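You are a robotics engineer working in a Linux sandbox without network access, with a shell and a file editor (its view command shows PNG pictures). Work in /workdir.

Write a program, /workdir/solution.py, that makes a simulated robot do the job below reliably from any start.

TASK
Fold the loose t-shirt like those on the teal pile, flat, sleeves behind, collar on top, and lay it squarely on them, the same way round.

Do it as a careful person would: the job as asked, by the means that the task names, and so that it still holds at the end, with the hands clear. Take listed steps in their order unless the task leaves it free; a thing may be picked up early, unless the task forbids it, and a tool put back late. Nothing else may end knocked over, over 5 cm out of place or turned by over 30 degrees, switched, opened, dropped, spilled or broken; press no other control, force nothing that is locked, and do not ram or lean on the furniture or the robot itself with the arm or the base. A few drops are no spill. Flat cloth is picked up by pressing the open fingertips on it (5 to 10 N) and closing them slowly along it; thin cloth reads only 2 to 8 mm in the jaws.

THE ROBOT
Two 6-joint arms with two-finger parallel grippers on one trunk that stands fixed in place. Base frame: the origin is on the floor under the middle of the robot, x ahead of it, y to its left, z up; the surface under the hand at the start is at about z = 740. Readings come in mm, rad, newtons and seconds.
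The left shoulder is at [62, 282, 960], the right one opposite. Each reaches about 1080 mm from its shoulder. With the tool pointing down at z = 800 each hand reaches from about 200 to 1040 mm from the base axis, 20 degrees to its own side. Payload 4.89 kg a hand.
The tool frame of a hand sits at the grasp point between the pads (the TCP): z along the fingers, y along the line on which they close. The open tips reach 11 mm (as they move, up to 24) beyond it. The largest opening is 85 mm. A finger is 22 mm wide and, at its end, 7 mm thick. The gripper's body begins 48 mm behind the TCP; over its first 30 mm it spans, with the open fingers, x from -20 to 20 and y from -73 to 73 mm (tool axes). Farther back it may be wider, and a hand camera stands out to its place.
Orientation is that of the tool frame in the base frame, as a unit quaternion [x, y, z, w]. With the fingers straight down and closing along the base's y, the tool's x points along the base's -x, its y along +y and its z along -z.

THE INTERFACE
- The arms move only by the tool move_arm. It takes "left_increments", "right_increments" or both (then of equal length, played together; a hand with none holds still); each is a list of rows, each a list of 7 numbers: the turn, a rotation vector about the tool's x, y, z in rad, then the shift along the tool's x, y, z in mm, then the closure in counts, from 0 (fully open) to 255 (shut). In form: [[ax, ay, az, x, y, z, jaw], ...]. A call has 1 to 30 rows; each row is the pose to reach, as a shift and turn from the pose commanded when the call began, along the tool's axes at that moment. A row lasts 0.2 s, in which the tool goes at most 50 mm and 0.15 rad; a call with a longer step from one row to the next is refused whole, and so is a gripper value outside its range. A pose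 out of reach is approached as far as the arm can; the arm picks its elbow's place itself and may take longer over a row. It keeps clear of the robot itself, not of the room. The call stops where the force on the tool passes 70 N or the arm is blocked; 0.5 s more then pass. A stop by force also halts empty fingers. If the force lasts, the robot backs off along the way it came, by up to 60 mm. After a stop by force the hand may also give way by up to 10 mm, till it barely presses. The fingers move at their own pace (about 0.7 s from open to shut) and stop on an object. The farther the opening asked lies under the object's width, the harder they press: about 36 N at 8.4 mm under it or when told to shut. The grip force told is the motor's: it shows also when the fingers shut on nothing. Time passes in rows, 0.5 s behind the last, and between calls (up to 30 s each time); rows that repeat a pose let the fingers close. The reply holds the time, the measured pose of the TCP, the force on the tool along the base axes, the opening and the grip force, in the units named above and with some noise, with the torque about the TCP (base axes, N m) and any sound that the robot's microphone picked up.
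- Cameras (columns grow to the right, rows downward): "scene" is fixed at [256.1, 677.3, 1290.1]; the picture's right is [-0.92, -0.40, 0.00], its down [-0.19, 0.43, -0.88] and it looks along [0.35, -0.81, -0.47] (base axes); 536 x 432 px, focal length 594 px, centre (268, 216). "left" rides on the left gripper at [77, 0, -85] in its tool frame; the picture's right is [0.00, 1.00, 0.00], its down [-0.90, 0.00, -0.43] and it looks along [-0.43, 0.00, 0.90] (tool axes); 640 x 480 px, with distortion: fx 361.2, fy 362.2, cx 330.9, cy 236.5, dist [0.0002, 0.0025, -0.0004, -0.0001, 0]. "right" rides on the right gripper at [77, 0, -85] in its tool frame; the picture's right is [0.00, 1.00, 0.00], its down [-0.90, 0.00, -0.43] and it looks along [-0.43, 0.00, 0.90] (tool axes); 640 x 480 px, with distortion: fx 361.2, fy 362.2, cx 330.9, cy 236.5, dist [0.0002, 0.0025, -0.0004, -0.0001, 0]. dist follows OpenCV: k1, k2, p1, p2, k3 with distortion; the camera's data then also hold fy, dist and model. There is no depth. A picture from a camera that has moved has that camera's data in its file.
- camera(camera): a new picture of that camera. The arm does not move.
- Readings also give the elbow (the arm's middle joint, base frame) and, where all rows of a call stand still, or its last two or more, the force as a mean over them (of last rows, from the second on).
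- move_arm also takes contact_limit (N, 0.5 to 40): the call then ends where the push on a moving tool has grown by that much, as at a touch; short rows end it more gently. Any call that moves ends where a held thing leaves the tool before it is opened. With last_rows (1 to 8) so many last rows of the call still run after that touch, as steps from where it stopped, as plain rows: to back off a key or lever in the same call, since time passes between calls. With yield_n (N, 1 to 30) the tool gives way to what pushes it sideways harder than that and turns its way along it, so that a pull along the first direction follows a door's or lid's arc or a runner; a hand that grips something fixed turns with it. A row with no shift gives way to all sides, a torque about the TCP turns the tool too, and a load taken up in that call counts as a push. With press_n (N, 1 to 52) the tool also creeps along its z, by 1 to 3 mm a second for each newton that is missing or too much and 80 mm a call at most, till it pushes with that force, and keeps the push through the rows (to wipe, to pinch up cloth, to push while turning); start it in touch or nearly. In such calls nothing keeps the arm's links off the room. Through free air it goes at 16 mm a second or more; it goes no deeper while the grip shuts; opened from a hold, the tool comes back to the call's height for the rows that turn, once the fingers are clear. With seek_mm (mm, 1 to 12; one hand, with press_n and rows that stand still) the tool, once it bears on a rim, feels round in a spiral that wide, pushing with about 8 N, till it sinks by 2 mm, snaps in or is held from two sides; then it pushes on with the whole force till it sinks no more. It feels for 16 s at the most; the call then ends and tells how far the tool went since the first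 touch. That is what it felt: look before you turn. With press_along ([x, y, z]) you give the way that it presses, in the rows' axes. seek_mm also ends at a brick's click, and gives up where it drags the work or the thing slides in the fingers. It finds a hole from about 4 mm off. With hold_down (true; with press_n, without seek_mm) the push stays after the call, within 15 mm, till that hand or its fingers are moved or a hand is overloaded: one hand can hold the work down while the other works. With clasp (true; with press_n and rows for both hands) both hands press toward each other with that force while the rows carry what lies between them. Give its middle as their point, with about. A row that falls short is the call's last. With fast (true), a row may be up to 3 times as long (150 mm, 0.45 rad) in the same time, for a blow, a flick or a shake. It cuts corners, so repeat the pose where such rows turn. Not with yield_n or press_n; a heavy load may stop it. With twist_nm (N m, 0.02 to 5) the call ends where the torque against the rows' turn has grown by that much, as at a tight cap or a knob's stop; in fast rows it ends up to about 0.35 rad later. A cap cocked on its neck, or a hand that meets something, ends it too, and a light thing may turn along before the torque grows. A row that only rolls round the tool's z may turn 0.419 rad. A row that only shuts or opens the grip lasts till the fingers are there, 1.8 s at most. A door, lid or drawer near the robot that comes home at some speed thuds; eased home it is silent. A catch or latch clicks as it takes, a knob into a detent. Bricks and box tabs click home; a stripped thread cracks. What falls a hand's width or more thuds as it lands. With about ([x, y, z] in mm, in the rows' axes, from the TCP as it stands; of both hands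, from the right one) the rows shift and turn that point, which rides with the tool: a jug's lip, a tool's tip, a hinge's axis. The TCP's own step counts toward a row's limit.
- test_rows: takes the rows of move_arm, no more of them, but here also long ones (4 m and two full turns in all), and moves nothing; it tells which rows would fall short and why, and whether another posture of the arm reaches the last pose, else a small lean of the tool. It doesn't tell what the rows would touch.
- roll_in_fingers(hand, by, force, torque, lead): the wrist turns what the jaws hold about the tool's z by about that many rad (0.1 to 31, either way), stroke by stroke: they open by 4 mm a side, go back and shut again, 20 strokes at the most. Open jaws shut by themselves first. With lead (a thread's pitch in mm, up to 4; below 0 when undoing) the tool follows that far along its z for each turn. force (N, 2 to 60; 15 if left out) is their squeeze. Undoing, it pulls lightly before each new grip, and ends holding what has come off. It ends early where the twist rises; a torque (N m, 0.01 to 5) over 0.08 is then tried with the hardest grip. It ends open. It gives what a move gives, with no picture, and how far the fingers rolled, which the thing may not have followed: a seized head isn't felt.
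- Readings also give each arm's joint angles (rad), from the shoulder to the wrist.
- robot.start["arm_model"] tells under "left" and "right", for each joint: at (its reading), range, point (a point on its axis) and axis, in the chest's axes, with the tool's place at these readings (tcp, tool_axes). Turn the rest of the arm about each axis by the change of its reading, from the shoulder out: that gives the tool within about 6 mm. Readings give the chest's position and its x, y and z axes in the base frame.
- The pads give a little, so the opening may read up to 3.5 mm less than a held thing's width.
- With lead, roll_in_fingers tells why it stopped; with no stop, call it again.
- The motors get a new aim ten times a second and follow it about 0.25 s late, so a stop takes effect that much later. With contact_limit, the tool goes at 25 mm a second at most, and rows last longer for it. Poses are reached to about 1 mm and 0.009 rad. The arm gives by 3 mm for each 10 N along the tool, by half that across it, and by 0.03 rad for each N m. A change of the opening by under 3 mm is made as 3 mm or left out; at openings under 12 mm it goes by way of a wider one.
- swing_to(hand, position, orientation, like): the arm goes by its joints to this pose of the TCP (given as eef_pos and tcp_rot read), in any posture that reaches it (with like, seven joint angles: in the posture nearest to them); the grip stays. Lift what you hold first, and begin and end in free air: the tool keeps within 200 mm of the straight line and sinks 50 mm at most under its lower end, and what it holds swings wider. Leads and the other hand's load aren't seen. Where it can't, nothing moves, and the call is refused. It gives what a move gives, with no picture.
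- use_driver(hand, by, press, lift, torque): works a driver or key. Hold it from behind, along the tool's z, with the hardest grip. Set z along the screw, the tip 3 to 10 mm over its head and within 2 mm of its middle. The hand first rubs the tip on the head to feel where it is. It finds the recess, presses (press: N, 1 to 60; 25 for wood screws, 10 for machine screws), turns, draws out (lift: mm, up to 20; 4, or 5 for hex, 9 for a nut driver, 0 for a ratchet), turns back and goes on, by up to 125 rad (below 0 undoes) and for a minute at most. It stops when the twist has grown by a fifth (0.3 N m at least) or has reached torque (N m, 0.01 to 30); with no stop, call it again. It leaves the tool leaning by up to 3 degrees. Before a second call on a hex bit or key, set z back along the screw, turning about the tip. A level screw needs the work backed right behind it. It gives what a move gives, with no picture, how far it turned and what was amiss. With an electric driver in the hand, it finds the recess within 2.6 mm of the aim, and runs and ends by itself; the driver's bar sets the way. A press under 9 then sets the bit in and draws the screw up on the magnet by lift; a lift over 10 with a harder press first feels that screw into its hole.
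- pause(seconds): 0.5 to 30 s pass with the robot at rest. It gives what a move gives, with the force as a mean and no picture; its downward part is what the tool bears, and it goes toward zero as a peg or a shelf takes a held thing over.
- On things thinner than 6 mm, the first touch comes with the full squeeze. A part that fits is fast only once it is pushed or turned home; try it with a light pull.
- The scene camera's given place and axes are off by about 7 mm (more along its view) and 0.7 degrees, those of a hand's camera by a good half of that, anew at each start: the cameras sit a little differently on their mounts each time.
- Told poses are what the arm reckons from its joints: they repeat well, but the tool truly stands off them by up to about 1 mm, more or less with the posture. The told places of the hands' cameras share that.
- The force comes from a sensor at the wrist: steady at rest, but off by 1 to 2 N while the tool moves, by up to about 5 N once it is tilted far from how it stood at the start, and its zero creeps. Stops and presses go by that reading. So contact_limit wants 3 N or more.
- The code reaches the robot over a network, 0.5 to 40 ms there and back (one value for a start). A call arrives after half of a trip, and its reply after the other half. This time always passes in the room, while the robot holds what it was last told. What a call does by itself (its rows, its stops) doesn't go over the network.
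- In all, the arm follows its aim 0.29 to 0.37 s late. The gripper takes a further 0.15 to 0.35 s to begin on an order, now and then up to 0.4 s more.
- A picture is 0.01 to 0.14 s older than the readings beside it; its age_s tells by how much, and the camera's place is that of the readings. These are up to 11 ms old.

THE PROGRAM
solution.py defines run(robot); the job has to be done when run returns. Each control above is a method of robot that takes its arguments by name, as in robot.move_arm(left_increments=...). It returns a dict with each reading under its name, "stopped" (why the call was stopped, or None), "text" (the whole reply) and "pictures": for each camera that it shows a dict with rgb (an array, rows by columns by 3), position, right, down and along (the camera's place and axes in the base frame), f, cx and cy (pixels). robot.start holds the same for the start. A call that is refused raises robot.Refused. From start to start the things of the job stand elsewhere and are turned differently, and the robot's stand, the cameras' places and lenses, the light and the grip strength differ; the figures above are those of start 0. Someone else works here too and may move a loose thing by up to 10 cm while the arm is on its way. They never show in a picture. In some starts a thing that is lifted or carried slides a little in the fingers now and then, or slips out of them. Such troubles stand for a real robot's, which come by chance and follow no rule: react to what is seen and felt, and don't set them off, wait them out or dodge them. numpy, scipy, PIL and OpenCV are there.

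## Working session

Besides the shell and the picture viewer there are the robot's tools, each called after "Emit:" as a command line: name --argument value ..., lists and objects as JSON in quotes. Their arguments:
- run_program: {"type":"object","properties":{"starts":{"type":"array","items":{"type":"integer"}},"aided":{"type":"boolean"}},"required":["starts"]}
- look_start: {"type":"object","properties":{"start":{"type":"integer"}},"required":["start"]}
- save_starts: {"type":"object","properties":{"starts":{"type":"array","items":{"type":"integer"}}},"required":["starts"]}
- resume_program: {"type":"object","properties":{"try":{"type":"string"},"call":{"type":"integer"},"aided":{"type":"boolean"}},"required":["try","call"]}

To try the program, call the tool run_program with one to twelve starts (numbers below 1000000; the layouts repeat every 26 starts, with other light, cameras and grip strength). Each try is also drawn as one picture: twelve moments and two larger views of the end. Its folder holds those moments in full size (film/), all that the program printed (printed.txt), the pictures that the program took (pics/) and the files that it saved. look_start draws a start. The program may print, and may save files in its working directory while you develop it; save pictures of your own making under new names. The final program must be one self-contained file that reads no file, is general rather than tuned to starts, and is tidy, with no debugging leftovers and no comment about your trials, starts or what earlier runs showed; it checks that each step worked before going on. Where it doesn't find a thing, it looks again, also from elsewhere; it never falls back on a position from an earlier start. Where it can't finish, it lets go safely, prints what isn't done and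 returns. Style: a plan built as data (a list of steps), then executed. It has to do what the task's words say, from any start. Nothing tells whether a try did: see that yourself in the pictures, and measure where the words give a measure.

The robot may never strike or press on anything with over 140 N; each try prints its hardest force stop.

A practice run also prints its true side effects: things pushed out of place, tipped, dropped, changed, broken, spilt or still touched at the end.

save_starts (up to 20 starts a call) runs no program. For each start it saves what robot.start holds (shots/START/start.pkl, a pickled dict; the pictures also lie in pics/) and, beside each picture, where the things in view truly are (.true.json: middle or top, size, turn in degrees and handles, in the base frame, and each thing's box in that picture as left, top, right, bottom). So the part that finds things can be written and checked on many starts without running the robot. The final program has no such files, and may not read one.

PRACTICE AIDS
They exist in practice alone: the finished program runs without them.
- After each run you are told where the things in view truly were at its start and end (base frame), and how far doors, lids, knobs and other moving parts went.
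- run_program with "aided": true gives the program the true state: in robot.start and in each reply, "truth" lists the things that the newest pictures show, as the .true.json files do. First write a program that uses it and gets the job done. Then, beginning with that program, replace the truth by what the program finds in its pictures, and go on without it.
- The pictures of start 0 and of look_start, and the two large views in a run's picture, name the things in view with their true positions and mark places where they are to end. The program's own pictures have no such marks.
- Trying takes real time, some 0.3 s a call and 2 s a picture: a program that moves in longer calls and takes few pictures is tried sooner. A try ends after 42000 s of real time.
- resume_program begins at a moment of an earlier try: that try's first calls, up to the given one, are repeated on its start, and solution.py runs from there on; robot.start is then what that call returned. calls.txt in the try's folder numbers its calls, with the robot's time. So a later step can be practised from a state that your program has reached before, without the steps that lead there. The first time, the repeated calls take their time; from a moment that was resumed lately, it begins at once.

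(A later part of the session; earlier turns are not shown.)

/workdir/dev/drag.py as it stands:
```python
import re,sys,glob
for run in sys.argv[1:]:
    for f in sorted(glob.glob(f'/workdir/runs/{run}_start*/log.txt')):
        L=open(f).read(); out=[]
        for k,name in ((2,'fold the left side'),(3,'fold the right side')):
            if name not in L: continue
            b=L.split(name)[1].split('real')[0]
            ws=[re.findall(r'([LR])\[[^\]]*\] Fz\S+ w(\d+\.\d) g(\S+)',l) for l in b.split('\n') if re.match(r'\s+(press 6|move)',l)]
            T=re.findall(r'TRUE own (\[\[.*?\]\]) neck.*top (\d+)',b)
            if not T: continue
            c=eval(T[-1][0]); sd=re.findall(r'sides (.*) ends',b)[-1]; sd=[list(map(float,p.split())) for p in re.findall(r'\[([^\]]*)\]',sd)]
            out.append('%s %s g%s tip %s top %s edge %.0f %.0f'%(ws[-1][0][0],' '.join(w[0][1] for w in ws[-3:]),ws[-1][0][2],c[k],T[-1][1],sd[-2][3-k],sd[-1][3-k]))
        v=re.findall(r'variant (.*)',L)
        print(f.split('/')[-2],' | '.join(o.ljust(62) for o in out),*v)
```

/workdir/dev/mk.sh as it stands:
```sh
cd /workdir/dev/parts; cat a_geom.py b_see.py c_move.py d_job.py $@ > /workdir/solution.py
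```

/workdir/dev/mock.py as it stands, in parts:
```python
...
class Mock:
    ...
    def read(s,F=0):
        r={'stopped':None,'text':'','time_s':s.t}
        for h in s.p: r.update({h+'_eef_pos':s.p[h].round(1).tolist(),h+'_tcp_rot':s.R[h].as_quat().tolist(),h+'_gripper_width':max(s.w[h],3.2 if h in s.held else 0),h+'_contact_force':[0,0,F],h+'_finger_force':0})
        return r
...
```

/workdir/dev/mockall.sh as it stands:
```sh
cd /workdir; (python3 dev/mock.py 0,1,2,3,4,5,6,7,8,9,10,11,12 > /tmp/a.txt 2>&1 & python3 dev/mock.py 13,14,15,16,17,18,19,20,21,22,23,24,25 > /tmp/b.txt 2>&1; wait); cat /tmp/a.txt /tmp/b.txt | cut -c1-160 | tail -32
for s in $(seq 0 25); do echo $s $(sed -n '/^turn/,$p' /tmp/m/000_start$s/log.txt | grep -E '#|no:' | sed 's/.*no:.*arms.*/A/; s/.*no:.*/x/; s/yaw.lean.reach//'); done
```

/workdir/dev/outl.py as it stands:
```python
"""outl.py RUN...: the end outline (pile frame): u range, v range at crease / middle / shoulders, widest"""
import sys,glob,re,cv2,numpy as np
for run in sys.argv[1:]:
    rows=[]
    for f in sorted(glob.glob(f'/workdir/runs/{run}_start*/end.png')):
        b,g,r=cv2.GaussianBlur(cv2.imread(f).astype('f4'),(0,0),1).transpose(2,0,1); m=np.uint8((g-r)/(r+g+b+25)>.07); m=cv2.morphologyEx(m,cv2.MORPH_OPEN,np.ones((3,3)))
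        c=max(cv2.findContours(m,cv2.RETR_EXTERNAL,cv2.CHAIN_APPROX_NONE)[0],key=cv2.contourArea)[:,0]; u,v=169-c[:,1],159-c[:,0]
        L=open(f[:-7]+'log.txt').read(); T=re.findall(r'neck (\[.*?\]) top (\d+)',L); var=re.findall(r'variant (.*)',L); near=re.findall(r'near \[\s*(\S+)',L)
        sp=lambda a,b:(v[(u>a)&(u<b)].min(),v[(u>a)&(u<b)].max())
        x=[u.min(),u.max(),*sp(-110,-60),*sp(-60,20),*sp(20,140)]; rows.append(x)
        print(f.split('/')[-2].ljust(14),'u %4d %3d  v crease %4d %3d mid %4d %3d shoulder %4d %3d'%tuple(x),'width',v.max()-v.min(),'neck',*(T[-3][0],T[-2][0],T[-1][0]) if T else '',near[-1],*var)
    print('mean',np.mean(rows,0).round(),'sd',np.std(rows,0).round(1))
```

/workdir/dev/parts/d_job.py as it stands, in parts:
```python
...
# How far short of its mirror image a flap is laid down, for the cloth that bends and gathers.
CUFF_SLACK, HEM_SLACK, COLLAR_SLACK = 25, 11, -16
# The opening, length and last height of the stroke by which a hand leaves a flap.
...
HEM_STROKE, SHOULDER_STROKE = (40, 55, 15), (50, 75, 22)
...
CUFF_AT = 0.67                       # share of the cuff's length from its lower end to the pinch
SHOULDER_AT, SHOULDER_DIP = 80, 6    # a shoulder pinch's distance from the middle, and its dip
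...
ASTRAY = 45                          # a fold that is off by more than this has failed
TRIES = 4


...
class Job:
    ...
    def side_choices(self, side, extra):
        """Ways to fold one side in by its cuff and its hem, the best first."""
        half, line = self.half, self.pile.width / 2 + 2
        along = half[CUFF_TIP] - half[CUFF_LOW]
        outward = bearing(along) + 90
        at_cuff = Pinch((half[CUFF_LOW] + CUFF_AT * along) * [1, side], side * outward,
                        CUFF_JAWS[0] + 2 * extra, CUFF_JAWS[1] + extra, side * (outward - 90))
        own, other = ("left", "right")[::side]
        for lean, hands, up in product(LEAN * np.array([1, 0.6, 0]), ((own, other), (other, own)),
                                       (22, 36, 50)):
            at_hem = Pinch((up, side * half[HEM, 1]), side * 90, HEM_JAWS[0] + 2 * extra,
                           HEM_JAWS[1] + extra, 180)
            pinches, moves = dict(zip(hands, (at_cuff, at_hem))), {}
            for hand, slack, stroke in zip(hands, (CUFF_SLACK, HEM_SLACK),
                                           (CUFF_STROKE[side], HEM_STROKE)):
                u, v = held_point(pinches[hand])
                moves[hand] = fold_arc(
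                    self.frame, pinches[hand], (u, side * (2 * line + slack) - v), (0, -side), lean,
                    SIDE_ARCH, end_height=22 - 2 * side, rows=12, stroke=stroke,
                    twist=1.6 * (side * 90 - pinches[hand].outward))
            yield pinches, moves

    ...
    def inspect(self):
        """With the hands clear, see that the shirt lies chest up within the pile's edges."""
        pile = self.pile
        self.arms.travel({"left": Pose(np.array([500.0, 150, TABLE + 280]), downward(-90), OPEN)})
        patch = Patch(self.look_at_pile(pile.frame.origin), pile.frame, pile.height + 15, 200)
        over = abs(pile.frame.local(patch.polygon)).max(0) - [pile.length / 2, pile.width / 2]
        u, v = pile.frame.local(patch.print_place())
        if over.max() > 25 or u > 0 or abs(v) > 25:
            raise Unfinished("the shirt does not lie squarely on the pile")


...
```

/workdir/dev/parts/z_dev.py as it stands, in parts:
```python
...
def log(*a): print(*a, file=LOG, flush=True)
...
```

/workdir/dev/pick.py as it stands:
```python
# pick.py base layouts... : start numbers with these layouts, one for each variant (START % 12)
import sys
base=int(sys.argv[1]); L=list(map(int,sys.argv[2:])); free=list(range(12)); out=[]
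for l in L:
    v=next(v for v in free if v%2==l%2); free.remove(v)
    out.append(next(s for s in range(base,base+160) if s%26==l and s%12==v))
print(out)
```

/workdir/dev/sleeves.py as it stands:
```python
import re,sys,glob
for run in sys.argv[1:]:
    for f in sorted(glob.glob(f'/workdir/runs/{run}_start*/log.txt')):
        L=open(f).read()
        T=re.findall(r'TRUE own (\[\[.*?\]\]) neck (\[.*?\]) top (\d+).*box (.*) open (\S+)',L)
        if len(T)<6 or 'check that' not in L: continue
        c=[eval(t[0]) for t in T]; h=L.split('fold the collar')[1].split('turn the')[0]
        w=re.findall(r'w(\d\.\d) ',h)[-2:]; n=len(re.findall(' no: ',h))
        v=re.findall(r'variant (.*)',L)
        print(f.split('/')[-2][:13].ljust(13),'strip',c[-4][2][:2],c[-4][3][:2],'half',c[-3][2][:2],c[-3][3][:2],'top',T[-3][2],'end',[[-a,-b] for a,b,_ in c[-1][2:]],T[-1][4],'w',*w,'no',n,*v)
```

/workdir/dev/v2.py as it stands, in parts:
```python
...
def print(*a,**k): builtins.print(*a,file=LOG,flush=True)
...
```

Emit:
run_program --starts '[1356,1333,1334,1287,1289,1264,1291,1266,1293,1268,1295,1270]' --aided true

```text
start 1356: the program ran to its end; ended at 135 s after 112 calls; force stops 0; side effects: none; picture: runs/027_start1356/film.png
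truly, at the start (base frame, mm): teal t-shirt middle [490.0, 95.0, 742.0], its own corners (two of the hem, then the upper outer ends) [[239.0, -99.0, 742.0], [222.0, 265.0, 742.0], [604.0, 376.0, 743.0], [630.0, -173.0, 743.0]], the middle of its top edge [714.0, 106.0, 742.0], 100% lying open; folded teal t-shirt middle [380.0, -396.0, 771.0], turned -83.0 degrees; folded teal t-shirt middle [392.0, -386.0, 750.0], turned -86.0 degrees
truly, at the end (base frame, mm): teal t-shirt middle [366.0, -400.0, 791.0], its own corners (two of the hem, then the upper outer ends) [[490.0, -356.0, 792.0], [489.0, -423.0, 791.0], [430.0, -415.0, 788.0], [398.0, -443.0, 791.0]], the middle of its top edge [476.0, -369.0, 792.0], 29% lying open; folded teal t-shirt middle [378.0, -397.0, 771.0], turned -83.0 degrees; folded teal t-shirt middle [390.0, -387.0, 750.0], turned -86.0 degrees

start 1333: the program ran to its end; ended at 133 s after 102 calls; force stops 0; side effects: none; picture: runs/027_start1333/film.png
truly, at the start (base frame, mm): teal t-shirt middle [613.0, -5.0, 742.0], its own corners (two of the hem, then the upper outer ends) [[355.0, -189.0, 742.0], [352.0, 176.0, 743.0], [738.0, 271.0, 743.0], [742.0, -278.0, 743.0]], the middle of its top edge [837.0, -3.0, 742.0], 100% lying open; folded teal t-shirt middle [439.0, -443.0, 771.0], turned -106.0 degrees; folded teal t-shirt middle [449.0, -444.0, 750.0], turned -109.0 degrees
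truly, at the end (base frame, mm): teal t-shirt middle [424.0, -444.0, 793.0], its own corners (two of the hem, then the upper outer ends) [[545.0, -462.0, 796.0], [532.0, -501.0, 797.0], [484.0, -444.0, 800.0], [432.0, -494.0, 791.0]], the middle of its top edge [530.0, -462.0, 798.0], 28% lying open; folded teal t-shirt middle [439.0, -443.0, 771.0], turned -106.0 degrees; folded teal t-shirt middle [449.0, -444.0, 750.0], turned -109.0 degrees

start 1334: the program ran to its end; ended at 141 s after 129 calls; force stops 0; side effects: none; picture: runs/027_start1334/film.png
truly, at the start (base frame, mm): teal t-shirt middle [643.0, 125.0, 742.0], its own corners (two of the hem, then the upper outer ends) [[404.0, -84.0, 742.0], [365.0, 279.0, 743.0], [740.0, 411.0, 743.0], [798.0, -134.0, 743.0]], the middle of its top edge [866.0, 149.0, 742.0], 100% lying open; folded teal t-shirt middle [507.0, -329.0, 771.0], turned -94.0 degrees; folded teal t-shirt middle [516.0, -330.0, 750.0], turned -97.0 degrees
truly, at the end (base frame, mm): teal t-shirt middle [498.0, -329.0, 792.0], its own corners (two of the hem, then the upper outer ends) [[624.0, -306.0, 791.0], [624.0, -374.0, 799.0], [550.0, -299.0, 794.0], [531.0, -367.0, 790.0]], the middle of its top edge [606.0, -327.0, 790.0], 29% lying open; folded teal t-shirt middle [507.0, -329.0, 771.0], turned -94.0 degrees; folded teal t-shirt middle [516.0, -330.0, 750.0], turned -97.0 degrees

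start 1287: the program ran to its end; ended at 127 s after 104 calls; force stops 0; side effects: none; picture: runs/027_start1287/film.png
truly, at the start (base frame, mm): teal t-shirt middle [531.0, 143.0, 742.0], its own corners (two of the hem, then the upper outer ends) [[280.0, -51.0, 742.0], [263.0, 314.0, 742.0], [645.0, 423.0, 743.0], [670.0, -125.0, 743.0]], the middle of its top edge [755.0, 154.0, 742.0], 100% lying open; folded teal t-shirt middle [365.0, -282.0, 771.0], turned -98.0 degrees; folded teal t-shirt middle [374.0, -286.0, 750.0], turned -100.0 degrees
truly, at the end (base frame, mm): teal t-shirt middle [345.0, -277.0, 794.0], its own corners (two of the hem, then the upper outer ends) [[451.0, -291.0, 799.0], [463.0, -338.0, 799.0], [364.0, -210.0, 800.0], [363.0, -321.0, 790.0]], the middle of its top edge [466.0, -272.0, 797.0], 27% lying open; folded teal t-shirt middle [365.0, -282.0, 771.0], turned -98.0 degrees; folded teal t-shirt middle [374.0, -286.0, 750.0], turned -100.0 degrees

start 1289: the program ran to its end; ended at 132 s after 100 calls; force stops 0; side effects: none; picture: runs/027_start1289/film.png
truly, at the start (base frame, mm): teal t-shirt middle [494.0, 63.0, 742.0], its own corners (two of the hem, then the upper outer ends) [[208.0, -76.0, 742.0], [267.0, 284.0, 742.0], [663.0, 313.0, 743.0], [575.0, -229.0, 743.0]], the middle of its top edge [715.0, 27.0, 742.0], 100% lying open; folded teal t-shirt middle [469.0, -423.0, 771.0], turned -102.0 degrees; folded teal t-shirt middle [479.0, -427.0, 750.0], turned -104.0 degrees
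truly, at the end (base frame, mm): teal t-shirt middle [464.0, -420.0, 792.0], its own corners (two of the hem, then the upper outer ends) [[593.0, -386.0, 789.0], [569.0, -496.0, 790.0], [524.0, -392.0, 801.0], [496.0, -458.0, 787.0]], the middle of its top edge [582.0, -438.0, 788.0], 29% lying open; folded teal t-shirt middle [469.0, -423.0, 771.0], turned -102.0 degrees; folded teal t-shirt middle [479.0, -427.0, 750.0], turned -104.0 degrees

start 1264: the program ran to its end; ended at 135 s after 100 calls; force stops 0; side effects: none; picture: runs/027_start1264/film.png
truly, at the start (base frame, mm): teal t-shirt middle [625.0, 76.0, 742.0], its own corners (two of the hem, then the upper outer ends) [[391.0, -138.0, 742.0], [344.0, 224.0, 742.0], [715.0, 365.0, 743.0], [786.0, -179.0, 743.0]], the middle of its top edge [847.0, 105.0, 742.0], 100% lying open; folded teal t-shirt middle [474.0, -428.0, 771.0], turned -71.0 degrees; folded teal t-shirt middle [483.0, -415.0, 750.0], turned -74.0 degrees
truly, at the end (base frame, mm): teal t-shirt middle [459.0, -431.0, 793.0], its own corners (two of the hem, then the upper outer ends) [[549.0, -368.0, 791.0], [582.0, -427.0, 792.0], [468.0, -363.0, 796.0], [511.0, -474.0, 791.0]], the middle of its top edge [575.0, -391.0, 788.0], 27% lying open; folded teal t-shirt middle [474.0, -428.0, 771.0], turned -71.0 degrees; folded teal t-shirt middle [483.0, -415.0, 750.0], turned -74.0 degrees

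start 1291: the program ran to its end; ended at 130 s after 100 calls; force stops 0; side effects: none; picture: runs/027_start1291/film.png
truly, at the start (base frame, mm): teal t-shirt middle [603.0, 85.0, 742.0], its own corners (two of the hem, then the upper outer ends) [[367.0, -127.0, 742.0], [324.0, 235.0, 742.0], [696.0, 373.0, 743.0], [761.0, -172.0, 743.0]], the middle of its top edge [825.0, 112.0, 742.0], 100% lying open; folded teal t-shirt middle [531.0, -425.0, 771.0], turned -89.0 degrees; folded teal t-shirt middle [539.0, -421.0, 750.0], turned -91.0 degrees
truly, at the end (base frame, mm): teal t-shirt middle [521.0, -429.0, 793.0], its own corners (two of the hem, then the upper outer ends) [[635.0, -395.0, 791.0], [637.0, -465.0, 791.0], [567.0, -385.0, 798.0], [561.0, -467.0, 791.0]], the middle of its top edge [641.0, -431.0, 789.0], 27% lying open; folded teal t-shirt middle [531.0, -425.0, 771.0], turned -89.0 degrees; folded teal t-shirt middle [539.0, -421.0, 750.0], turned -91.0 degrees

start 1266: the program ran to its end; ended at 128 s after 104 calls; force stops 0; side effects: none; picture: runs/027_start1266/film.png
truly, at the start (base frame, mm): teal t-shirt middle [555.0, 44.0, 742.0], its own corners (two of the hem, then the upper outer ends) [[270.0, -96.0, 742.0], [327.0, 264.0, 742.0], [723.0, 295.0, 743.0], [637.0, -247.0, 743.0]], the middle of its top edge [776.0, 9.0, 742.0], 100% lying open; folded teal t-shirt middle [523.0, -460.0, 771.0], turned -110.0 degrees; folded teal t-shirt middle [533.0, -459.0, 750.0], turned -112.0 degrees
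truly, at the end (base frame, mm): teal t-shirt middle [508.0, -459.0, 793.0], its own corners (two of the hem, then the upper outer ends) [[616.0, -493.0, 790.0], [602.0, -541.0, 791.0], [560.0, -424.0, 798.0], [524.0, -510.0, 794.0]], the middle of its top edge [618.0, -502.0, 792.0], 28% lying open; folded teal t-shirt middle [523.0, -460.0, 771.0], turned -110.0 degrees; folded teal t-shirt middle [533.0, -459.0, 750.0], turned -112.0 degrees

start 1293: the program ran to its end; ended at 132 s after 99 calls; force stops 0; side effects: none; picture: runs/027_start1293/film.png
truly, at the start (base frame, mm): teal t-shirt middle [547.0, 80.0, 742.0], its own corners (two of the hem, then the upper outer ends) [[318.0, -140.0, 742.0], [262.0, 220.0, 742.0], [630.0, 370.0, 743.0], [714.0, -172.0, 743.0]], the middle of its top edge [768.0, 114.0, 742.0], 100% lying open; folded teal t-shirt middle [437.0, -426.0, 771.0], turned -92.0 degrees
truly, at the end (base frame, mm): teal t-shirt middle [425.0, -427.0, 792.0], its own corners (two of the hem, then the upper outer ends) [[550.0, -404.0, 797.0], [536.0, -460.0, 795.0], [459.0, -372.0, 798.0], [470.0, -473.0, 791.0]], the middle of its top edge [539.0, -431.0, 795.0], 27% lying open; folded teal t-shirt middle [437.0, -426.0, 771.0], turned -92.0 degrees; folded teal t-shirt middle [446.0, -424.0, 750.0], turned -94.0 degrees

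start 1268: the program ran to its end; ended at 134 s after 102 calls; force stops 0; side effects: none; picture: runs/027_start1268/film.png
truly, at the start (base frame, mm): teal t-shirt middle [491.0, 147.0, 742.0], its own corners (two of the hem, then the upper outer ends) [[230.0, -34.0, 742.0], [233.0, 331.0, 743.0], [620.0, 420.0, 743.0], [616.0, -128.0, 743.0]], the middle of its top edge [715.0, 145.0, 742.0], 100% lying open; folded teal t-shirt middle [480.0, -384.0, 771.0], turned -75.0 degrees; folded teal t-shirt middle [490.0, -371.0, 750.0], turned -78.0 degrees
truly, at the end (base frame, mm): teal t-shirt middle [471.0, -384.0, 793.0], its own corners (two of the hem, then the upper outer ends) [[561.0, -329.0, 795.0], [595.0, -409.0, 792.0], [505.0, -331.0, 801.0], [520.0, -412.0, 787.0]], the middle of its top edge [587.0, -347.0, 788.0], 28% lying open; folded teal t-shirt middle [480.0, -384.0, 771.0], turned -75.0 degrees; folded teal t-shirt middle [490.0, -371.0, 750.0], turned -78.0 degrees

start 1295: the program ran to its end; ended at 132 s after 101 calls; force stops 0; side effects: none; picture: runs/027_start1295/film.png
truly, at the start (base frame, mm): teal t-shirt middle [547.0, 34.0, 742.0], its own corners (two of the hem, then the upper outer ends) [[260.0, -101.0, 742.0], [322.0, 258.0, 742.0], [719.0, 283.0, 743.0], [625.0, -258.0, 743.0]], the middle of its top edge [768.0, -4.0, 742.0], 100% lying open; folded teal t-shirt middle [478.0, -435.0, 771.0], turned -106.0 degrees; folded teal t-shirt middle [487.0, -435.0, 750.0], turned -109.0 degrees; square tray middle [721.0, 705.0, 751.0], turned -90.0 degrees
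truly, at the end (base frame, mm): teal t-shirt middle [468.0, -436.0, 793.0], its own corners (two of the hem, then the upper outer ends) [[570.0, -431.0, 801.0], [564.0, -502.0, 797.0], [541.0, -436.0, 793.0], [493.0, -488.0, 791.0]], the middle of its top edge [581.0, -472.0, 790.0], 28% lying open; folded teal t-shirt middle [478.0, -435.0, 771.0], turned -106.0 degrees; folded teal t-shirt middle [487.0, -435.0, 750.0], turned -109.0 degrees

start 1270: the program ran to its end; ended at 133 s after 100 calls; force stops 0; side effects: none; picture: runs/027_start1270/film.png
truly, at the start (base frame, mm): teal t-shirt middle [569.0, 25.0, 742.0], its own corners (two of the hem, then the upper outer ends) [[324.0, -177.0, 742.0], [296.0, 187.0, 742.0], [674.0, 308.0, 743.0], [717.0, -239.0, 743.0]], the middle of its top edge [792.0, 42.0, 742.0], 100% lying open; folded teal t-shirt middle [439.0, -410.0, 750.0], turned -67.0 degrees
truly, at the end (base frame, mm): teal t-shirt middle [418.0, -425.0, 794.0], its own corners (two of the hem, then the upper outer ends) [[493.0, -335.0, 797.0], [528.0, -411.0, 801.0], [428.0, -366.0, 799.0], [472.0, -450.0, 793.0]], the middle of its top edge [522.0, -365.0, 795.0], 27% lying open; folded teal t-shirt middle [432.0, -418.0, 771.0], turned -64.0 degrees; folded teal t-shirt middle [439.0, -410.0, 750.0], turned -67.0 degrees
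```

```bash
cd /workdir; python3 dev/sleeves.py 027 | sed 's/, /,/g' | cut -c1-150; python3 dev/drag.py 027; python3 dev/outl.py 027 | sed 's/, /,/g'; python3 dev/three.py 027 1356 1266 1333 1291 1334 1268 1287 1293 1264 1270 1289 1295
```

```text
027_start1264 strip [376,-65] [372,66] half [-18,-65] [-17,63] top 38 end [[-14,-64],[-18,55]] 0.27 w 4.4 3.9 no 0 0.19 -32 12
027_start1266 strip [382,-61] [387,54] half [-20,-60] [-22,57] top 42 end [[-24,-47],[-19,46]] 0.28 w 4.4 5.5 no 0 0.23 -24 19
027_start1268 strip [378,-61] [376,58] half [-20,-63] [-22,54] top 31 end [[-38,-46],[-33,37]] 0.28 w 5.2 6.0 no 4 0.22 -34 19
027_start1270 strip [387,-46] [385,56] half [-24,-52] [-24,52] top 37 end [[-20,-50],[-24,45]] 0.27 w 5.2 4.8 no 0 0.19 -32 12
027_start1287 strip [382,-63] [387,57] half [-11,-67] [-17,55] top 32 end [[10,-72],[-4,38]] 0.27 w 4.8 4.5 no 2 0.23 -24 12
027_start1289 strip [379,-64] [391,48] half [-16,-68] [-17,49] top 32 end [[-46,-43],[-33,27]] 0.29 w 4.8 4.1 no 2 0.22 -34 12
027_start1291 strip [382,-60] [388,48] half [-20,-59] [-11,52] top 35 end [[-38,-42],[-31,40]] 0.27 w 4.4 4.4 no 0 0.19 -32 19
027_start1293 strip [386,-56] [387,58] half [-20,-62] [-19,60] top 33 end [[-20,-55],[-34,45]] 0.27 w 4.8 4.5 no 0 0.23 -24 12
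027_start1295 strip [383,-63] [388,52] half [-22,-58] [-25,58] top 41 end [[-62,-17],[-31,46]] 0.28 w 6.4 4.0 no 0 0.22 -34 12
027_start1333 strip [377,-17] [387,45] half [-12,-33] [-9,60] top 37 end [[-45,-13],[-9,49]] 0.28 w 4.3 3.7 no 0 0.19 -32 19
027_start1334 strip [382,-57] [385,43] half [-16,-59] [-21,56] top 31 end [[-39,-34],[-26,35]] 0.29 w 5.6 5.6 no 15 0.22 -34 19
027_start1356 strip [387,14] [367,85] half [-19,-13] [-8,63] top 39 end [[-46,24],[-11,48]] 0.29 w 4.9 4.1 no 1 0.23 -24 19
027_start1264 L 4.4 2.3 2.3 g45.1 tip [376, -62, 6] top 18 edge 98 92        | R 4.7 4.7 3.1 g45.1 tip [372, 66, 19] top 22 edge -99 -94      0.19 -32 12
027_start1266 L 4.1 4.1 4.1 g15.0 tip [381, -61, 11] top 24 edge 98 93       | R 3.3 3.3 3.3 g37.7 tip [387, 54, 17] top 27 edge -103 -96     0.23 -24 19
027_start1268 L 4.8 4.8 4.5 g3.2 tip [376, -58, 16] top 19 edge 99 96        | R 4.8 4.8 4.5 g2.8 tip [376, 58, 16] top 22 edge -106 -98      0.22 -34 19
027_start1270 L 3.6 3.6 3.1 g23.0 tip [384, -51, 16] top 29 edge 98 92       | R 4.3 4.3 4.0 g8.0 tip [385, 56, 15] top 35 edge -100 -96      0.19 -32 12
027_start1287 L 4.5 4.5 3.9 g8.5 tip [380, -60, 7] top 21 edge 97 92         | R 5.3 3.1 2.8 g30.1 tip [387, 57, 13] top 25 edge -102 -98     0.23 -24 12
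027_start1289 L 5.5 4.1 3.1 g23.2 tip [379, -64, 10] top 19 edge 98 94       | R 4.1 4.1 3.6 g5.5 tip [391, 48, 11] top 39 edge -102 -96      0.22 -34 12
027_start1291 L 3.2 3.6 3.2 g39.3 tip [380, -58, 11] top 27 edge 102 98      | R 4.8 4.4 4.4 g6.0 tip [388, 48, 16] top 28 edge -104 -100     0.19 -32 19
027_start1293 L 5.1 3.2 2.9 g26.4 tip [386, -55, 6] top 28 edge 96 90        | R 4.8 4.8 4.5 g3.0 tip [387, 58, 17] top 35 edge -101 -96      0.23 -24 12
027_start1295 L 3.5 3.3 2.9 g30.9 tip [379, -61, 12] top 31 edge 99 95       | R 5.3 5.3 3.3 g30.4 tip [388, 52, 18] top 35 edge -105 -96     0.22 -34 12
027_start1333 L 4.7 4.3 3.1 g41.4 tip [379, -55, 10] top 28 edge 101 97      | R 4.7 4.3 2.8 g41.0 tip [387, 45, 36] top 40 edge -91 -86      0.19 -32 19
027_start1334 L 4.8 4.8 4.4 g6.5 tip [380, -54, 11] top 24 edge 101 96       | L 4.8 4.4 4.0 g3.7 tip [385, 43, 9] top 31 edge -100 -92       0.22 -34 19
027_start1356 L 3.2 2.7 2.7 g28.2 tip [388, -45, 10] top 27 edge 102 99      | R 3.5 3.5 3.5 g28.9 tip [367, 85, 24] top 35 edge -91 -85      0.23 -24 19
027_start1264  u -122 120  v crease  -99 101 mid  -95 101 shoulder  -95 102 width 201 neck [-117,-3,2] [-115,-1,2] [106,3,48] -6. 0.19 -32 12
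027_start1266  u -123 113  v crease  -98 102 mid -106  97 shoulder -109  97 width 211 neck [-110,9,7] [-115,2,7] [105,-7,52] 0. 0.23 -24 19
027_start1268  u -115 125  v crease  -99 101 mid -102 107 shoulder -103 116 width 219 neck [-117,-2,2] [-116,-4,5] [114,10,48] 0. 0.22 -34 19
027_start1270  u -120 114  v crease  -96  99 mid  -99 105 shoulder  -99 110 width 209 neck [-116,-1,3] [-112,-1,8] [105,10,55] -12. 0.19 -32 12
027_start1287  u -120 116  v crease  -96 103 mid -102 101 shoulder -105 101 width 208 neck [-118,-7,10] [-115,-14,10] [99,25,57] -24. 0.23 -24 12
027_start1289  u -117 124  v crease  -97 103 mid -102 111 shoulder -107 116 width 223 neck [-120,-7,2] [-120,-11,3] [113,11,48] 0. 0.22 -34 12
027_start1291  u -117 119  v crease -101  98 mid -109 101 shoulder -117 103 width 220 neck [-119,-1,8] [-118,-1,7] [112,-6,49] 0. 0.19 -32 19
027_start1293  u -121 115  v crease  -97  98 mid -101 102 shoulder -103 109 width 212 neck [-111,6,8] [-111,1,9] [102,-1,55] -6. 0.23 -24 12
027_start1295  u -120 121  v crease -103 101 mid -116  99 shoulder -121 101 width 222 neck [-113,11,2] [-116,5,2] [111,-6,50] 0. 0.22 -34 12
027_start1333  u -118 112  v crease -100 100 mid -107 100 shoulder -112 101 width 213 neck [-113,-7,8] [-108,-7,9] [94,9,58] -6. 0.19 -32 19
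027_start1334  u -117 118  v crease -101 100 mid -107 108 shoulder -111 114 width 225 neck [-111,-4,-3] [-108,-11,10] [97,11,50] 0. 0.22 -34 19
027_start1356  u -122 115  v crease -104 106 mid -115 111 shoulder -114 112 width 227 neck [-117,-25,13] [-112,-25,12] [98,16,52] -30. 0.23 -24 19
mean [-119.  118.  -99.  101. -105.  104. -108.  107.] sd [2.4 4.  2.5 2.2 6.  4.5 7.2 6.4]
1356 -107/97 -98/112 -85/121 | 4.9 4.1 | tops [7, 27, 35, 39, 36, 74] neck [-117, -25, 13] [98, 16, 52] [[-119,104],[-124,-99],[106,-106],[116,104]] 5
1266 -103/101 -107/102 -96/93 | 4.4 5.5 | tops [7, 24, 27, 42, 33, 74] neck [-110, 9, 7] [105, -7, 52] [[-124,-96],[102,-116],[118,80],[-112,103]] 5
1333 -103/102 -98/103 -86/103 | 4.3 3.7 | tops [7, 28, 40, 37, 33, 74] neck [-113, -7, 8] [94, 9, 58] [[-116,-101],[115,-100],[117,90],[-116,101]] 5
1291 -105/99 -109/101 -100/96 | 4.4 4.4 | tops [7, 27, 28, 35, 35, 74] neck [-119, -1, 8] [112, -6, 49] [[-115,100],[-116,-98],[108,-106],[109,96]] 5
1334 -109/95 -108/99 -92/94 | 5.6 5.6 | tops [7, 24, 31, 31, 30, 72] neck [-111, -4, -3] [97, 11, 50] [[-110,-100],[120,-101],[117,101],[-117,103]] 6
1268 -108/95 -112/98 -98/94 | 5.2 6.0 | tops [7, 19, 22, 31, 29, 75] neck [-117, -2, 2] [114, 10, 48] [[-117,102],[-114,-99],[111,-106],[95,115]] 5
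1287 -110/91 -108/97 -98/90 | 4.8 4.5 | tops [7, 21, 25, 32, 33, 81] neck [-118, -7, 10] [99, 25, 57] [[-117,-96],[105,-110],[77,101],[-119,101]] 5
1293 -106/97 -106/99 -96/90 | 4.8 4.5 | tops [7, 28, 35, 33, 30, 71] neck [-111, 6, 8] [102, -1, 55] [[-123,-97],[101,-106],[115,90],[-116,100]] 5
1264 -104/100 -105/101 -94/91 | 4.4 3.9 | tops [7, 18, 22, 38, 33, 75] neck [-117, -3, 2] [106, 3, 48] [[-118,101],[-121,-97],[101,-97],[94,105]] 5
1270 -103/96 -105/101 -96/91 | 5.2 4.8 | tops [8, 29, 35, 37, 36, 78] neck [-116, -1, 3] [105, 10, 55] [[-120,100],[-121,-100],[100,-103],[100,100]] 5
1289 -104/99 -107/101 -96/93 | 4.8 4.1 | tops [7, 19, 39, 32, 31, 72] neck [-120, -7, 2] [113, 11, 48] [[-118,-97],[107,-113],[106,117],[-114,104]] 5
1295 -113/94 -110/98 -96/92 | 6.4 4.0 | tops [7, 31, 35, 41, 34, 74] neck [-113, 11, 2] [111, -6, 50] [[-112,-95],[93,-123],[99,99],[-113,101]] 5
```

View /workdir/dev/t.png

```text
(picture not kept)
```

```bash
cd /workdir; python3 - <<'E'
import cv2,numpy as np
rows=[]
for k in (1,2):
    r=[]
    for s in (1356,1333,1295,1270,1293,1291):
        im=cv2.imread(f'runs/027_start{s}/look{k}.png')[10:290,20:300]; im=cv2.resize(im,None,fx=.8,fy=.8,interpolation=cv2.INTER_AREA)
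        g=im.astype('f4'); im=np.clip((g-g.mean((0,1)))*1.5+g.mean((0,1)),0,255).astype('u1'); cv2.putText(im,f'{s} look{k}',(3,12),0,.45,(0,0,255),1); r.append(im)
    rows.append(np.hstack(r))
r=[]
for n in ('look3','look4','end'):
    im=cv2.imread(f'runs/027_start1287/{n}.png'); im=im[::-1,::-1].copy() if n=='end' else im; cv2.putText(im,'1287 '+n,(3,12),0,.45,(0,0,255),1); r.append(im)
r=np.hstack(r); r=np.pad(r,((0,0),(0,rows[0].shape[1]-r.shape[1]),(0,0)))
cv2.imwrite('dev/t.png',np.vstack(rows+[r]))
E
grep -A30 "turn the folded" runs/027_start1287/log.txt | cut -c1-200
```

```text
turn the folded shirt t=72.7  
   # turn [529. 147.] -> [ 492.  -95.   18. -102.]
   mismatch 0.03
   mismatch 0.06
   press 3  t=77.3 L[535. 224. 772.] Fz3.1 w38.4 g0.1 R[538.  73. 772.] Fz4.5 w38.9 g0.3 
   press 3  t=78.5 L[534. 224. 771.] Fz5.6 w38.4 g0.7 R[538.  74. 771.] Fz5.7 w38.9 g0.4 
   press 6  t=80.9 L[519. 223. 773.] Fz8.4 w7.3 g26.1 R[522.  71. 774.] Fz7.5 w7.3 g21.2 
   move 2  t=81.9 L[518. 223. 794.] Fz-0.3 w7.3 g25.9 R[520.  71. 794.] Fz0.1 w6.7 g20.4 
   move 21  t=86.7 L[ 565. -111.  782.] Fz0.3 w6.7 g24.6 R[417. -79. 782.] Fz1.2 w5.9 g17.8 
   TRUE own [[-109, -36, 16], [-105, 35, 16], [-9, -71, 14], [-17, 53, 9]] neck [-115, -14, 10] top 33.0 box [[112, -99], [101, 99], [-111, 107], [-114, -99]] open 0.27
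   sides [-107.   104.9] [-102.5  104. ] [-100.7   97. ] ends [-106.6  114.4] [-117.1  116.8] [-111.2  115. ] [-115.3  113.3] [-111.2  112.7] at [511.8 -15.6] -101.3
   real 839
lay the shirt on the pile t=92.9  
   mismatch 0.00 pile 0.00 0.00
   mismatch 0.00 pile 0.00 0.00
   no: right hand would fall short: row 19, 20, 21, 22, 23, 24, 25 (row 19: the arm would meet the robot's body; short by 16.0 mm and 0.0 rad; no c
   no: right hand would fall short: row 20, 21, 22, 23, 24, 25 (row 20: the arm would meet the robot's body; short by 16.0 mm and 0.0 rad; no clear
   no: right hand would fall short: row 21, 22, 23, 24, 25 (row 21: the arm would meet the robot's body; short by 4.0 mm and 0.0 rad; no clear post
   no: right hand would fall short: row 24, 25 (row 24: the arm would meet the robot's body; short by 9.0 mm and 0.0 rad; no clear posture reaches 
   # far [10. 15. 10.] near [-24.  10.  10.]
   mismatch 0.00
   mismatch 0.03
   press 3  t=103.6 L[420. -95. 771.] Fz4.1 w38.1 g0.5 R[ 566. -123.  770.] Fz6.4 w38.9 g0.9 
   press 6  t=106.7 L[422. -78. 772.] Fz9.1 w8.1 g27.5 R[ 571. -108.  772.] Fz7.2 w8.1 g18.9 
   move 2  t=107.7 L[422. -78. 793.] Fz-0.4 w7.6 g25.9 R[ 570. -108.  794.] Fz-1.5 w7.6 g17.5 
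   move 11  t=110.5 L[ 434.  -18. 1056.] Fz-0.6 w7.6 g25.5 R[ 583.  -48. 1055.] Fz-1.0 w7.6 g17.6 
   move 19  t=114.9 L[ 518. -226. 1055.] Fz-0.4 w7.3 g25.0 R[ 497. -379. 1055.] Fz0.1 w7.6 g17.0 
   move 14  t=118.3 L[ 295. -196.  824.] Fz0.6 w7.3 g24.8 R[ 272. -346.  824.] Fz-0.1 w7.3 g16.2 
   real 1085
check that it lies squarely t=122.2  
   TRUE own [[87, 4, 59], [106, -41, 59], [-10, 72, 60], [4, -38, 50]] neck [99, 25, 57] top 81.0 box [[-117, -96], [105, -110], [77, 101], [-119, 101]] open 0.27
```

View /workdir/dev/t.png

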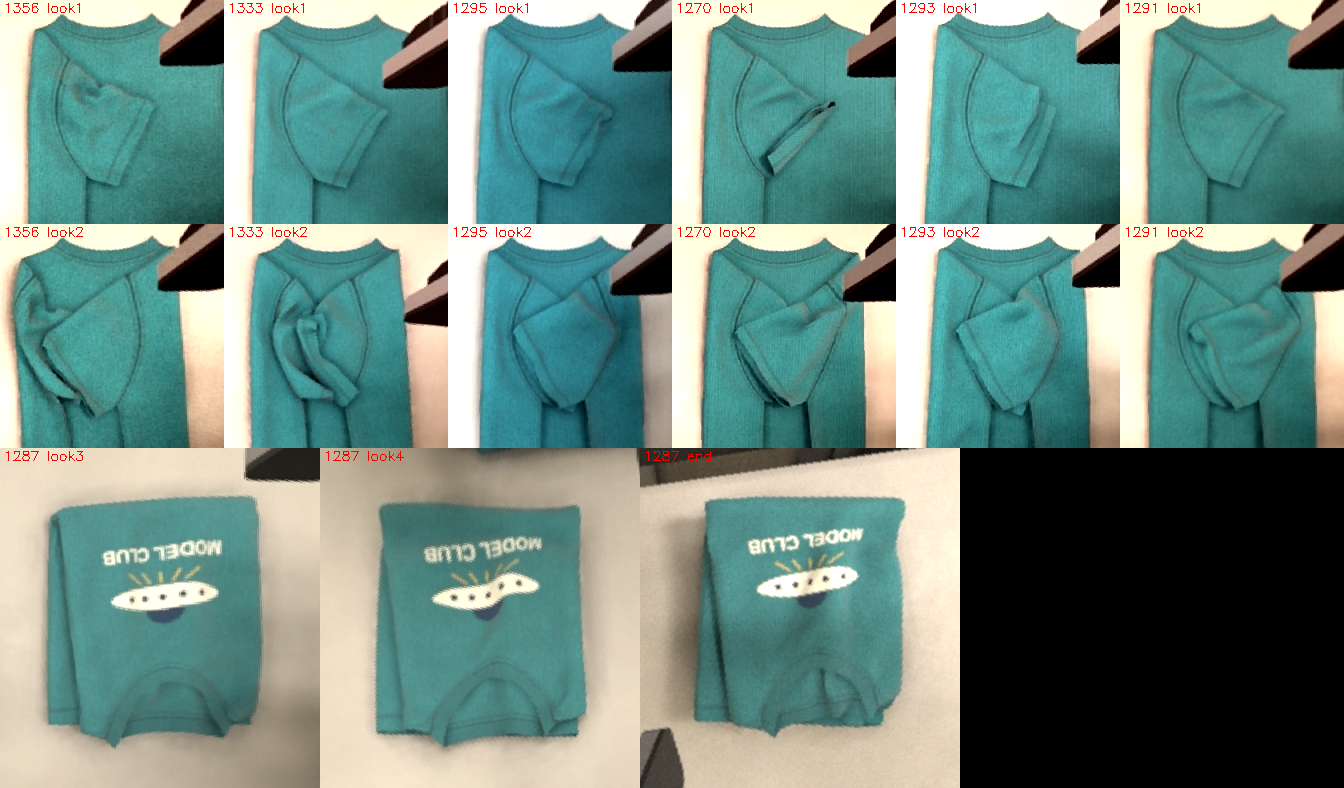

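```bash
cd /workdir; cat > dev/neck.py <<'E'
import re,sys,glob,cv2,numpy as np
R=[]
for run in sys.argv[1:]:
    for f in sorted(glob.glob(f'/workdir/runs/{run}_start*/log.txt')):
        L=open(f).read()
        if 'check that' not in L: continue
        a=L.split('fold the collar')[0]; sd=re.findall(r'sides (.*) ends',a)[-1]; sd=np.array([list(map(float,p.split())) for p in re.findall(r'\[([^\]]*)\]',sd)])
        k,o=np.polyfit([25,135,245,345,435],sd.mean(1),1,w=[.6,1,1,1,.8]); pred=-(o+k*486)
        T=[eval(t) for t in re.findall(r'neck (\[.*?\]) top',L)]
        b,g,r=cv2.GaussianBlur(cv2.imread(f[:-7]+'end.png').astype('f4'),(0,0),1).transpose(2,0,1); m=cv2.morphologyEx(np.uint8((g-r)/(r+g+b+25)>.07),cv2.MORPH_OPEN,np.ones((3,3)))
        c=max(cv2.findContours(m,cv2.RETR_EXTERNAL,cv2.CHAIN_APPROX_NONE)[0],key=cv2.contourArea)[:,0]; u,v=169-c[:,1],159-c[:,0]; v=v[u>20]
        R.append([pred,T[-3][1],T[-2][1],-T[-1][1],-(v.min()+v.max())/2,v.max()-v.min(),sd[-1,1]-sd[-1,0],sd[0].mean()-(o+k*25)])
R=np.array(R); np.set_printoptions(precision=2,suppress=True)
print(len(R),'pred half turn end shoulder_mid width strip_w hem'); print('mean',R.mean(0)); print('sd',R.std(0)); print(np.corrcoef(R.T))
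for j in (1,2,3,4): p=np.polyfit(R[:,0],R[:,j],1); print(j,p,'resid',np.std(R[:,j]-np.polyval(p,R[:,0])).round(1))
print('width vs strip',np.polyfit(R[:,6],R[:,5],1))
E
python3 dev/neck.py 022 025 026 027
```

```text
47 pred half turn end shoulder_mid width strip_w hem
mean [  0.38  -0.55  -3.79  -4.09   0.81 218.   193.82   1.81]
sd [5.55 7.46 7.58 9.08 5.49 8.96 7.86 1.28]
[[ 1.    0.56  0.48  0.51  0.09  0.05  0.07 -0.5 ]
 [ 0.56  1.    0.92  0.53  0.06 -0.07 -0.3  -0.18]
 [ 0.48  0.92  1.    0.6   0.09 -0.05 -0.26 -0.16]
 [ 0.51  0.53  0.6   1.    0.59  0.25  0.25 -0.17]
 [ 0.09  0.06  0.09  0.59  1.    0.4   0.31  0.05]
 [ 0.05 -0.07 -0.05  0.25  0.4   1.    0.49  0.1 ]
 [ 0.07 -0.3  -0.26  0.25  0.31  0.49  1.    0.08]
 [-0.5  -0.18 -0.16 -0.17  0.05  0.1   0.08  1.  ]]
1 [ 0.75 -0.84] resid 6.2
2 [ 0.66 -4.04] resid 6.6
3 [ 0.83 -4.4 ] resid 7.8
4 [0.09 0.77] resid 5.5
width vs strip [  0.56 109.41]
```

```bash
cd /workdir; python3 - <<'E'
p='dev/parts/d_job.py'; s=open(p).read()
def rep(a,b):
    global s
    assert s.count(a)==1,a
    s=s.replace(a,b)
rep('''CUFF_STROKE = {1: (46, 70, 18), -1: (46, 70, 20)}     # the second sleeve lies on the first
HEM_STROKE, SHOULDER_STROKE = (40, 55, 15), (50, 75, 22)''','''CUFF_STROKE, HEM_STROKE, SHOULDER_STROKE = (46, 70, 18), (40, 55, 15), (50, 75, 22)''')
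rep('CUFF_STROKE[side]','CUFF_STROKE')
rep('= 25, 11, -16','= 13, 11, -32')
rep('''SIDE_ARCH, HALF_ARCH = 0.36, 0.21    # the height of a fold's arc, as a share of its span
''','''# The height of a fold's arc as a share of its span; a low one keeps the sleeves from dropping.
SIDE_ARCH, HALF_ARCH = 0.36, 0.2
''')
rep('''TRIES = 4
''','''ASKEW = 22                           # and so has a shirt laid this far off the pile
TRIES = 4
''')
rep('if over.max() > 25 or u > 0 or abs(v) > 25:','if u > 0 or max(*over, abs(v)) > ASKEW:')
open(p,'w').write(s)
E
sh dev/mk.sh z_dev.py; sh dev/mockall.sh 2>&1 | grep -v squarely | tail -28; sh dev/mk.sh; awk 'length>100' solution.py; python3 -m pyflakes solution.py; wc -l solution.py; grep -n "open(\|imwrite\|truth" solution.py; python3 dev/pick.py 1400 0 1 2 3 4 5 6 7 8 9 23 24; sed -n '/the job$/,/^TRIES/p' solution.py
```

```text
10 t=158 [-149. -105.] [117. 104.] []
11 t=159 [-148. -105.] [119. 105.] []
12 t=159 [-147. -104.] [118. 103.] []
13 t=159 [-147. -103.] [118. 104.] []
14 t=159 [-148. -104.] [118. 105.] []
15 t=160 [-146. -104.] [119. 104.] []
16 t=169 [-148. -104.] [118. 104.] []
17 t=159 [-148. -103.] [117. 104.] []
18 t=161 [-148. -104.] [118. 104.] []
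19 t=160 [-149. -104.] [118. 105.] []
20 t=160 [-147. -104.] [118. 104.] []
21 t=160 [-149. -105.] [117. 104.] []
22 t=157 [-148. -105.] [120. 105.] []
23 t=159 [-149. -104.] [118. 103.] []
24 t=160 [-146. -104.] [121. 105.] []
25 t=157 [-148. -104.] [117. 103.] []
927 solution.py
[1404, 1405, 1406, 1407, 1408, 1409, 1410, 1411, 1412, 1413, 1427, 1402]
# ---------------------------------------------------------------- the job

# A pinch across an edge: the edge's point and outward direction, the jaws' opening, how far
# inside the edge the outer finger lands, and the hand's heading; all in the cloth's frame.
# The hand may tilt toward its camera and dip toward the edge.
Pinch = namedtuple("Pinch", "edge outward opening inset yaw tilt dip", defaults=(0, 0))
Pile = namedtuple("Pile", "frame length width height polygon")

# The opening and the inset for each kind of pinch.
CUFF_JAWS, HEM_JAWS, SHOULDER_JAWS, CREASE_JAWS = (26, 6), (28, 7), (40, 7), (38, 0)
# How far short of its mirror image a flap is laid down, for the cloth that bends and gathers.
CUFF_SLACK, HEM_SLACK, COLLAR_SLACK = 13, 11, -32
# The opening, length and last height of the stroke by which a hand leaves a flap.
CUFF_STROKE, HEM_STROKE, SHOULDER_STROKE = (46, 70, 18), (40, 55, 15), (50, 75, 22)
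# The height of a fold's arc as a share of its span; a low one keeps the sleeves from dropping.
SIDE_ARCH, HALF_ARCH = 0.36, 0.2
CUFF_AT = 0.67                       # share of the cuff's length from its lower end to the pinch
SHOULDER_AT, SHOULDER_DIP = 80, 6    # a shoulder pinch's distance from the middle, and its dip
LEAN = 30                            # of a hand at a fold's end
AJAR = 36                            # the opening with which the jaws leave the crease
SPREAD = 72                          # of each hand from the crease's middle
FACING = {"left": 1, "right": -1}    # which end of the crease each hand holds, at first
CHANGED = {"left": -1, "right": 1}   # and after the quarter turn
SPRING = 26                          # from the shut fingers to the crease that they let go
# The held line's way onto the pile: how far it is from its end, and how high above the top.
LAY = np.array([(240, 250), (232, 235), (220, 220), (198, 207), (175, 194), (152, 180), (130, 164),
                (107, 145), (85, 125), (63, 102), (42, 78), (26, 58), (12, 40), (4, 28), (0, 20)])
# Stances of two hands that hold one line: their lean along the heading, and how far the left
# and the right one tilt away from each other. The best come first.
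UPRIGHT = (0, 10, 10)
FAR_STANCES = ((10, 15, 10), (22, 15, 10), (25, 22, 10), (32, 15, 10), (42, 15, 10), (30, 34, 10),
               (53, 15, 10), (45, 34, 10), (65, 18, 10), (60, 40, 10), (70, 48, 10))
NEAR_STANCES = [(lean, tilt, 10) for tilt in (10, 22) for lean in range(0, -36, -6)]
# Near the trunk the arms crowd each other, so a stance with some lean to spare is preferred.
NEAR_CHOICES = [(stance, 6) for stance in NEAR_STANCES] + [
    (stance, 0) for stance in sorted(NEAR_STANCES) + [(-18, 32, 4), (-30, 32, 4), (-42, 10, 10)]]
EMPTY, HOLDS, HOLDS_ALL = 0.7, 1.4, 4.6     # the jaws' reading: no cloth, some, all the layers
ASTRAY = 45                          # a fold that is off by more than this has failed
ASKEW = 22                           # and so has a shirt laid this far off the pile
TRIES = 4
python3.13: No module named pyflakes
```

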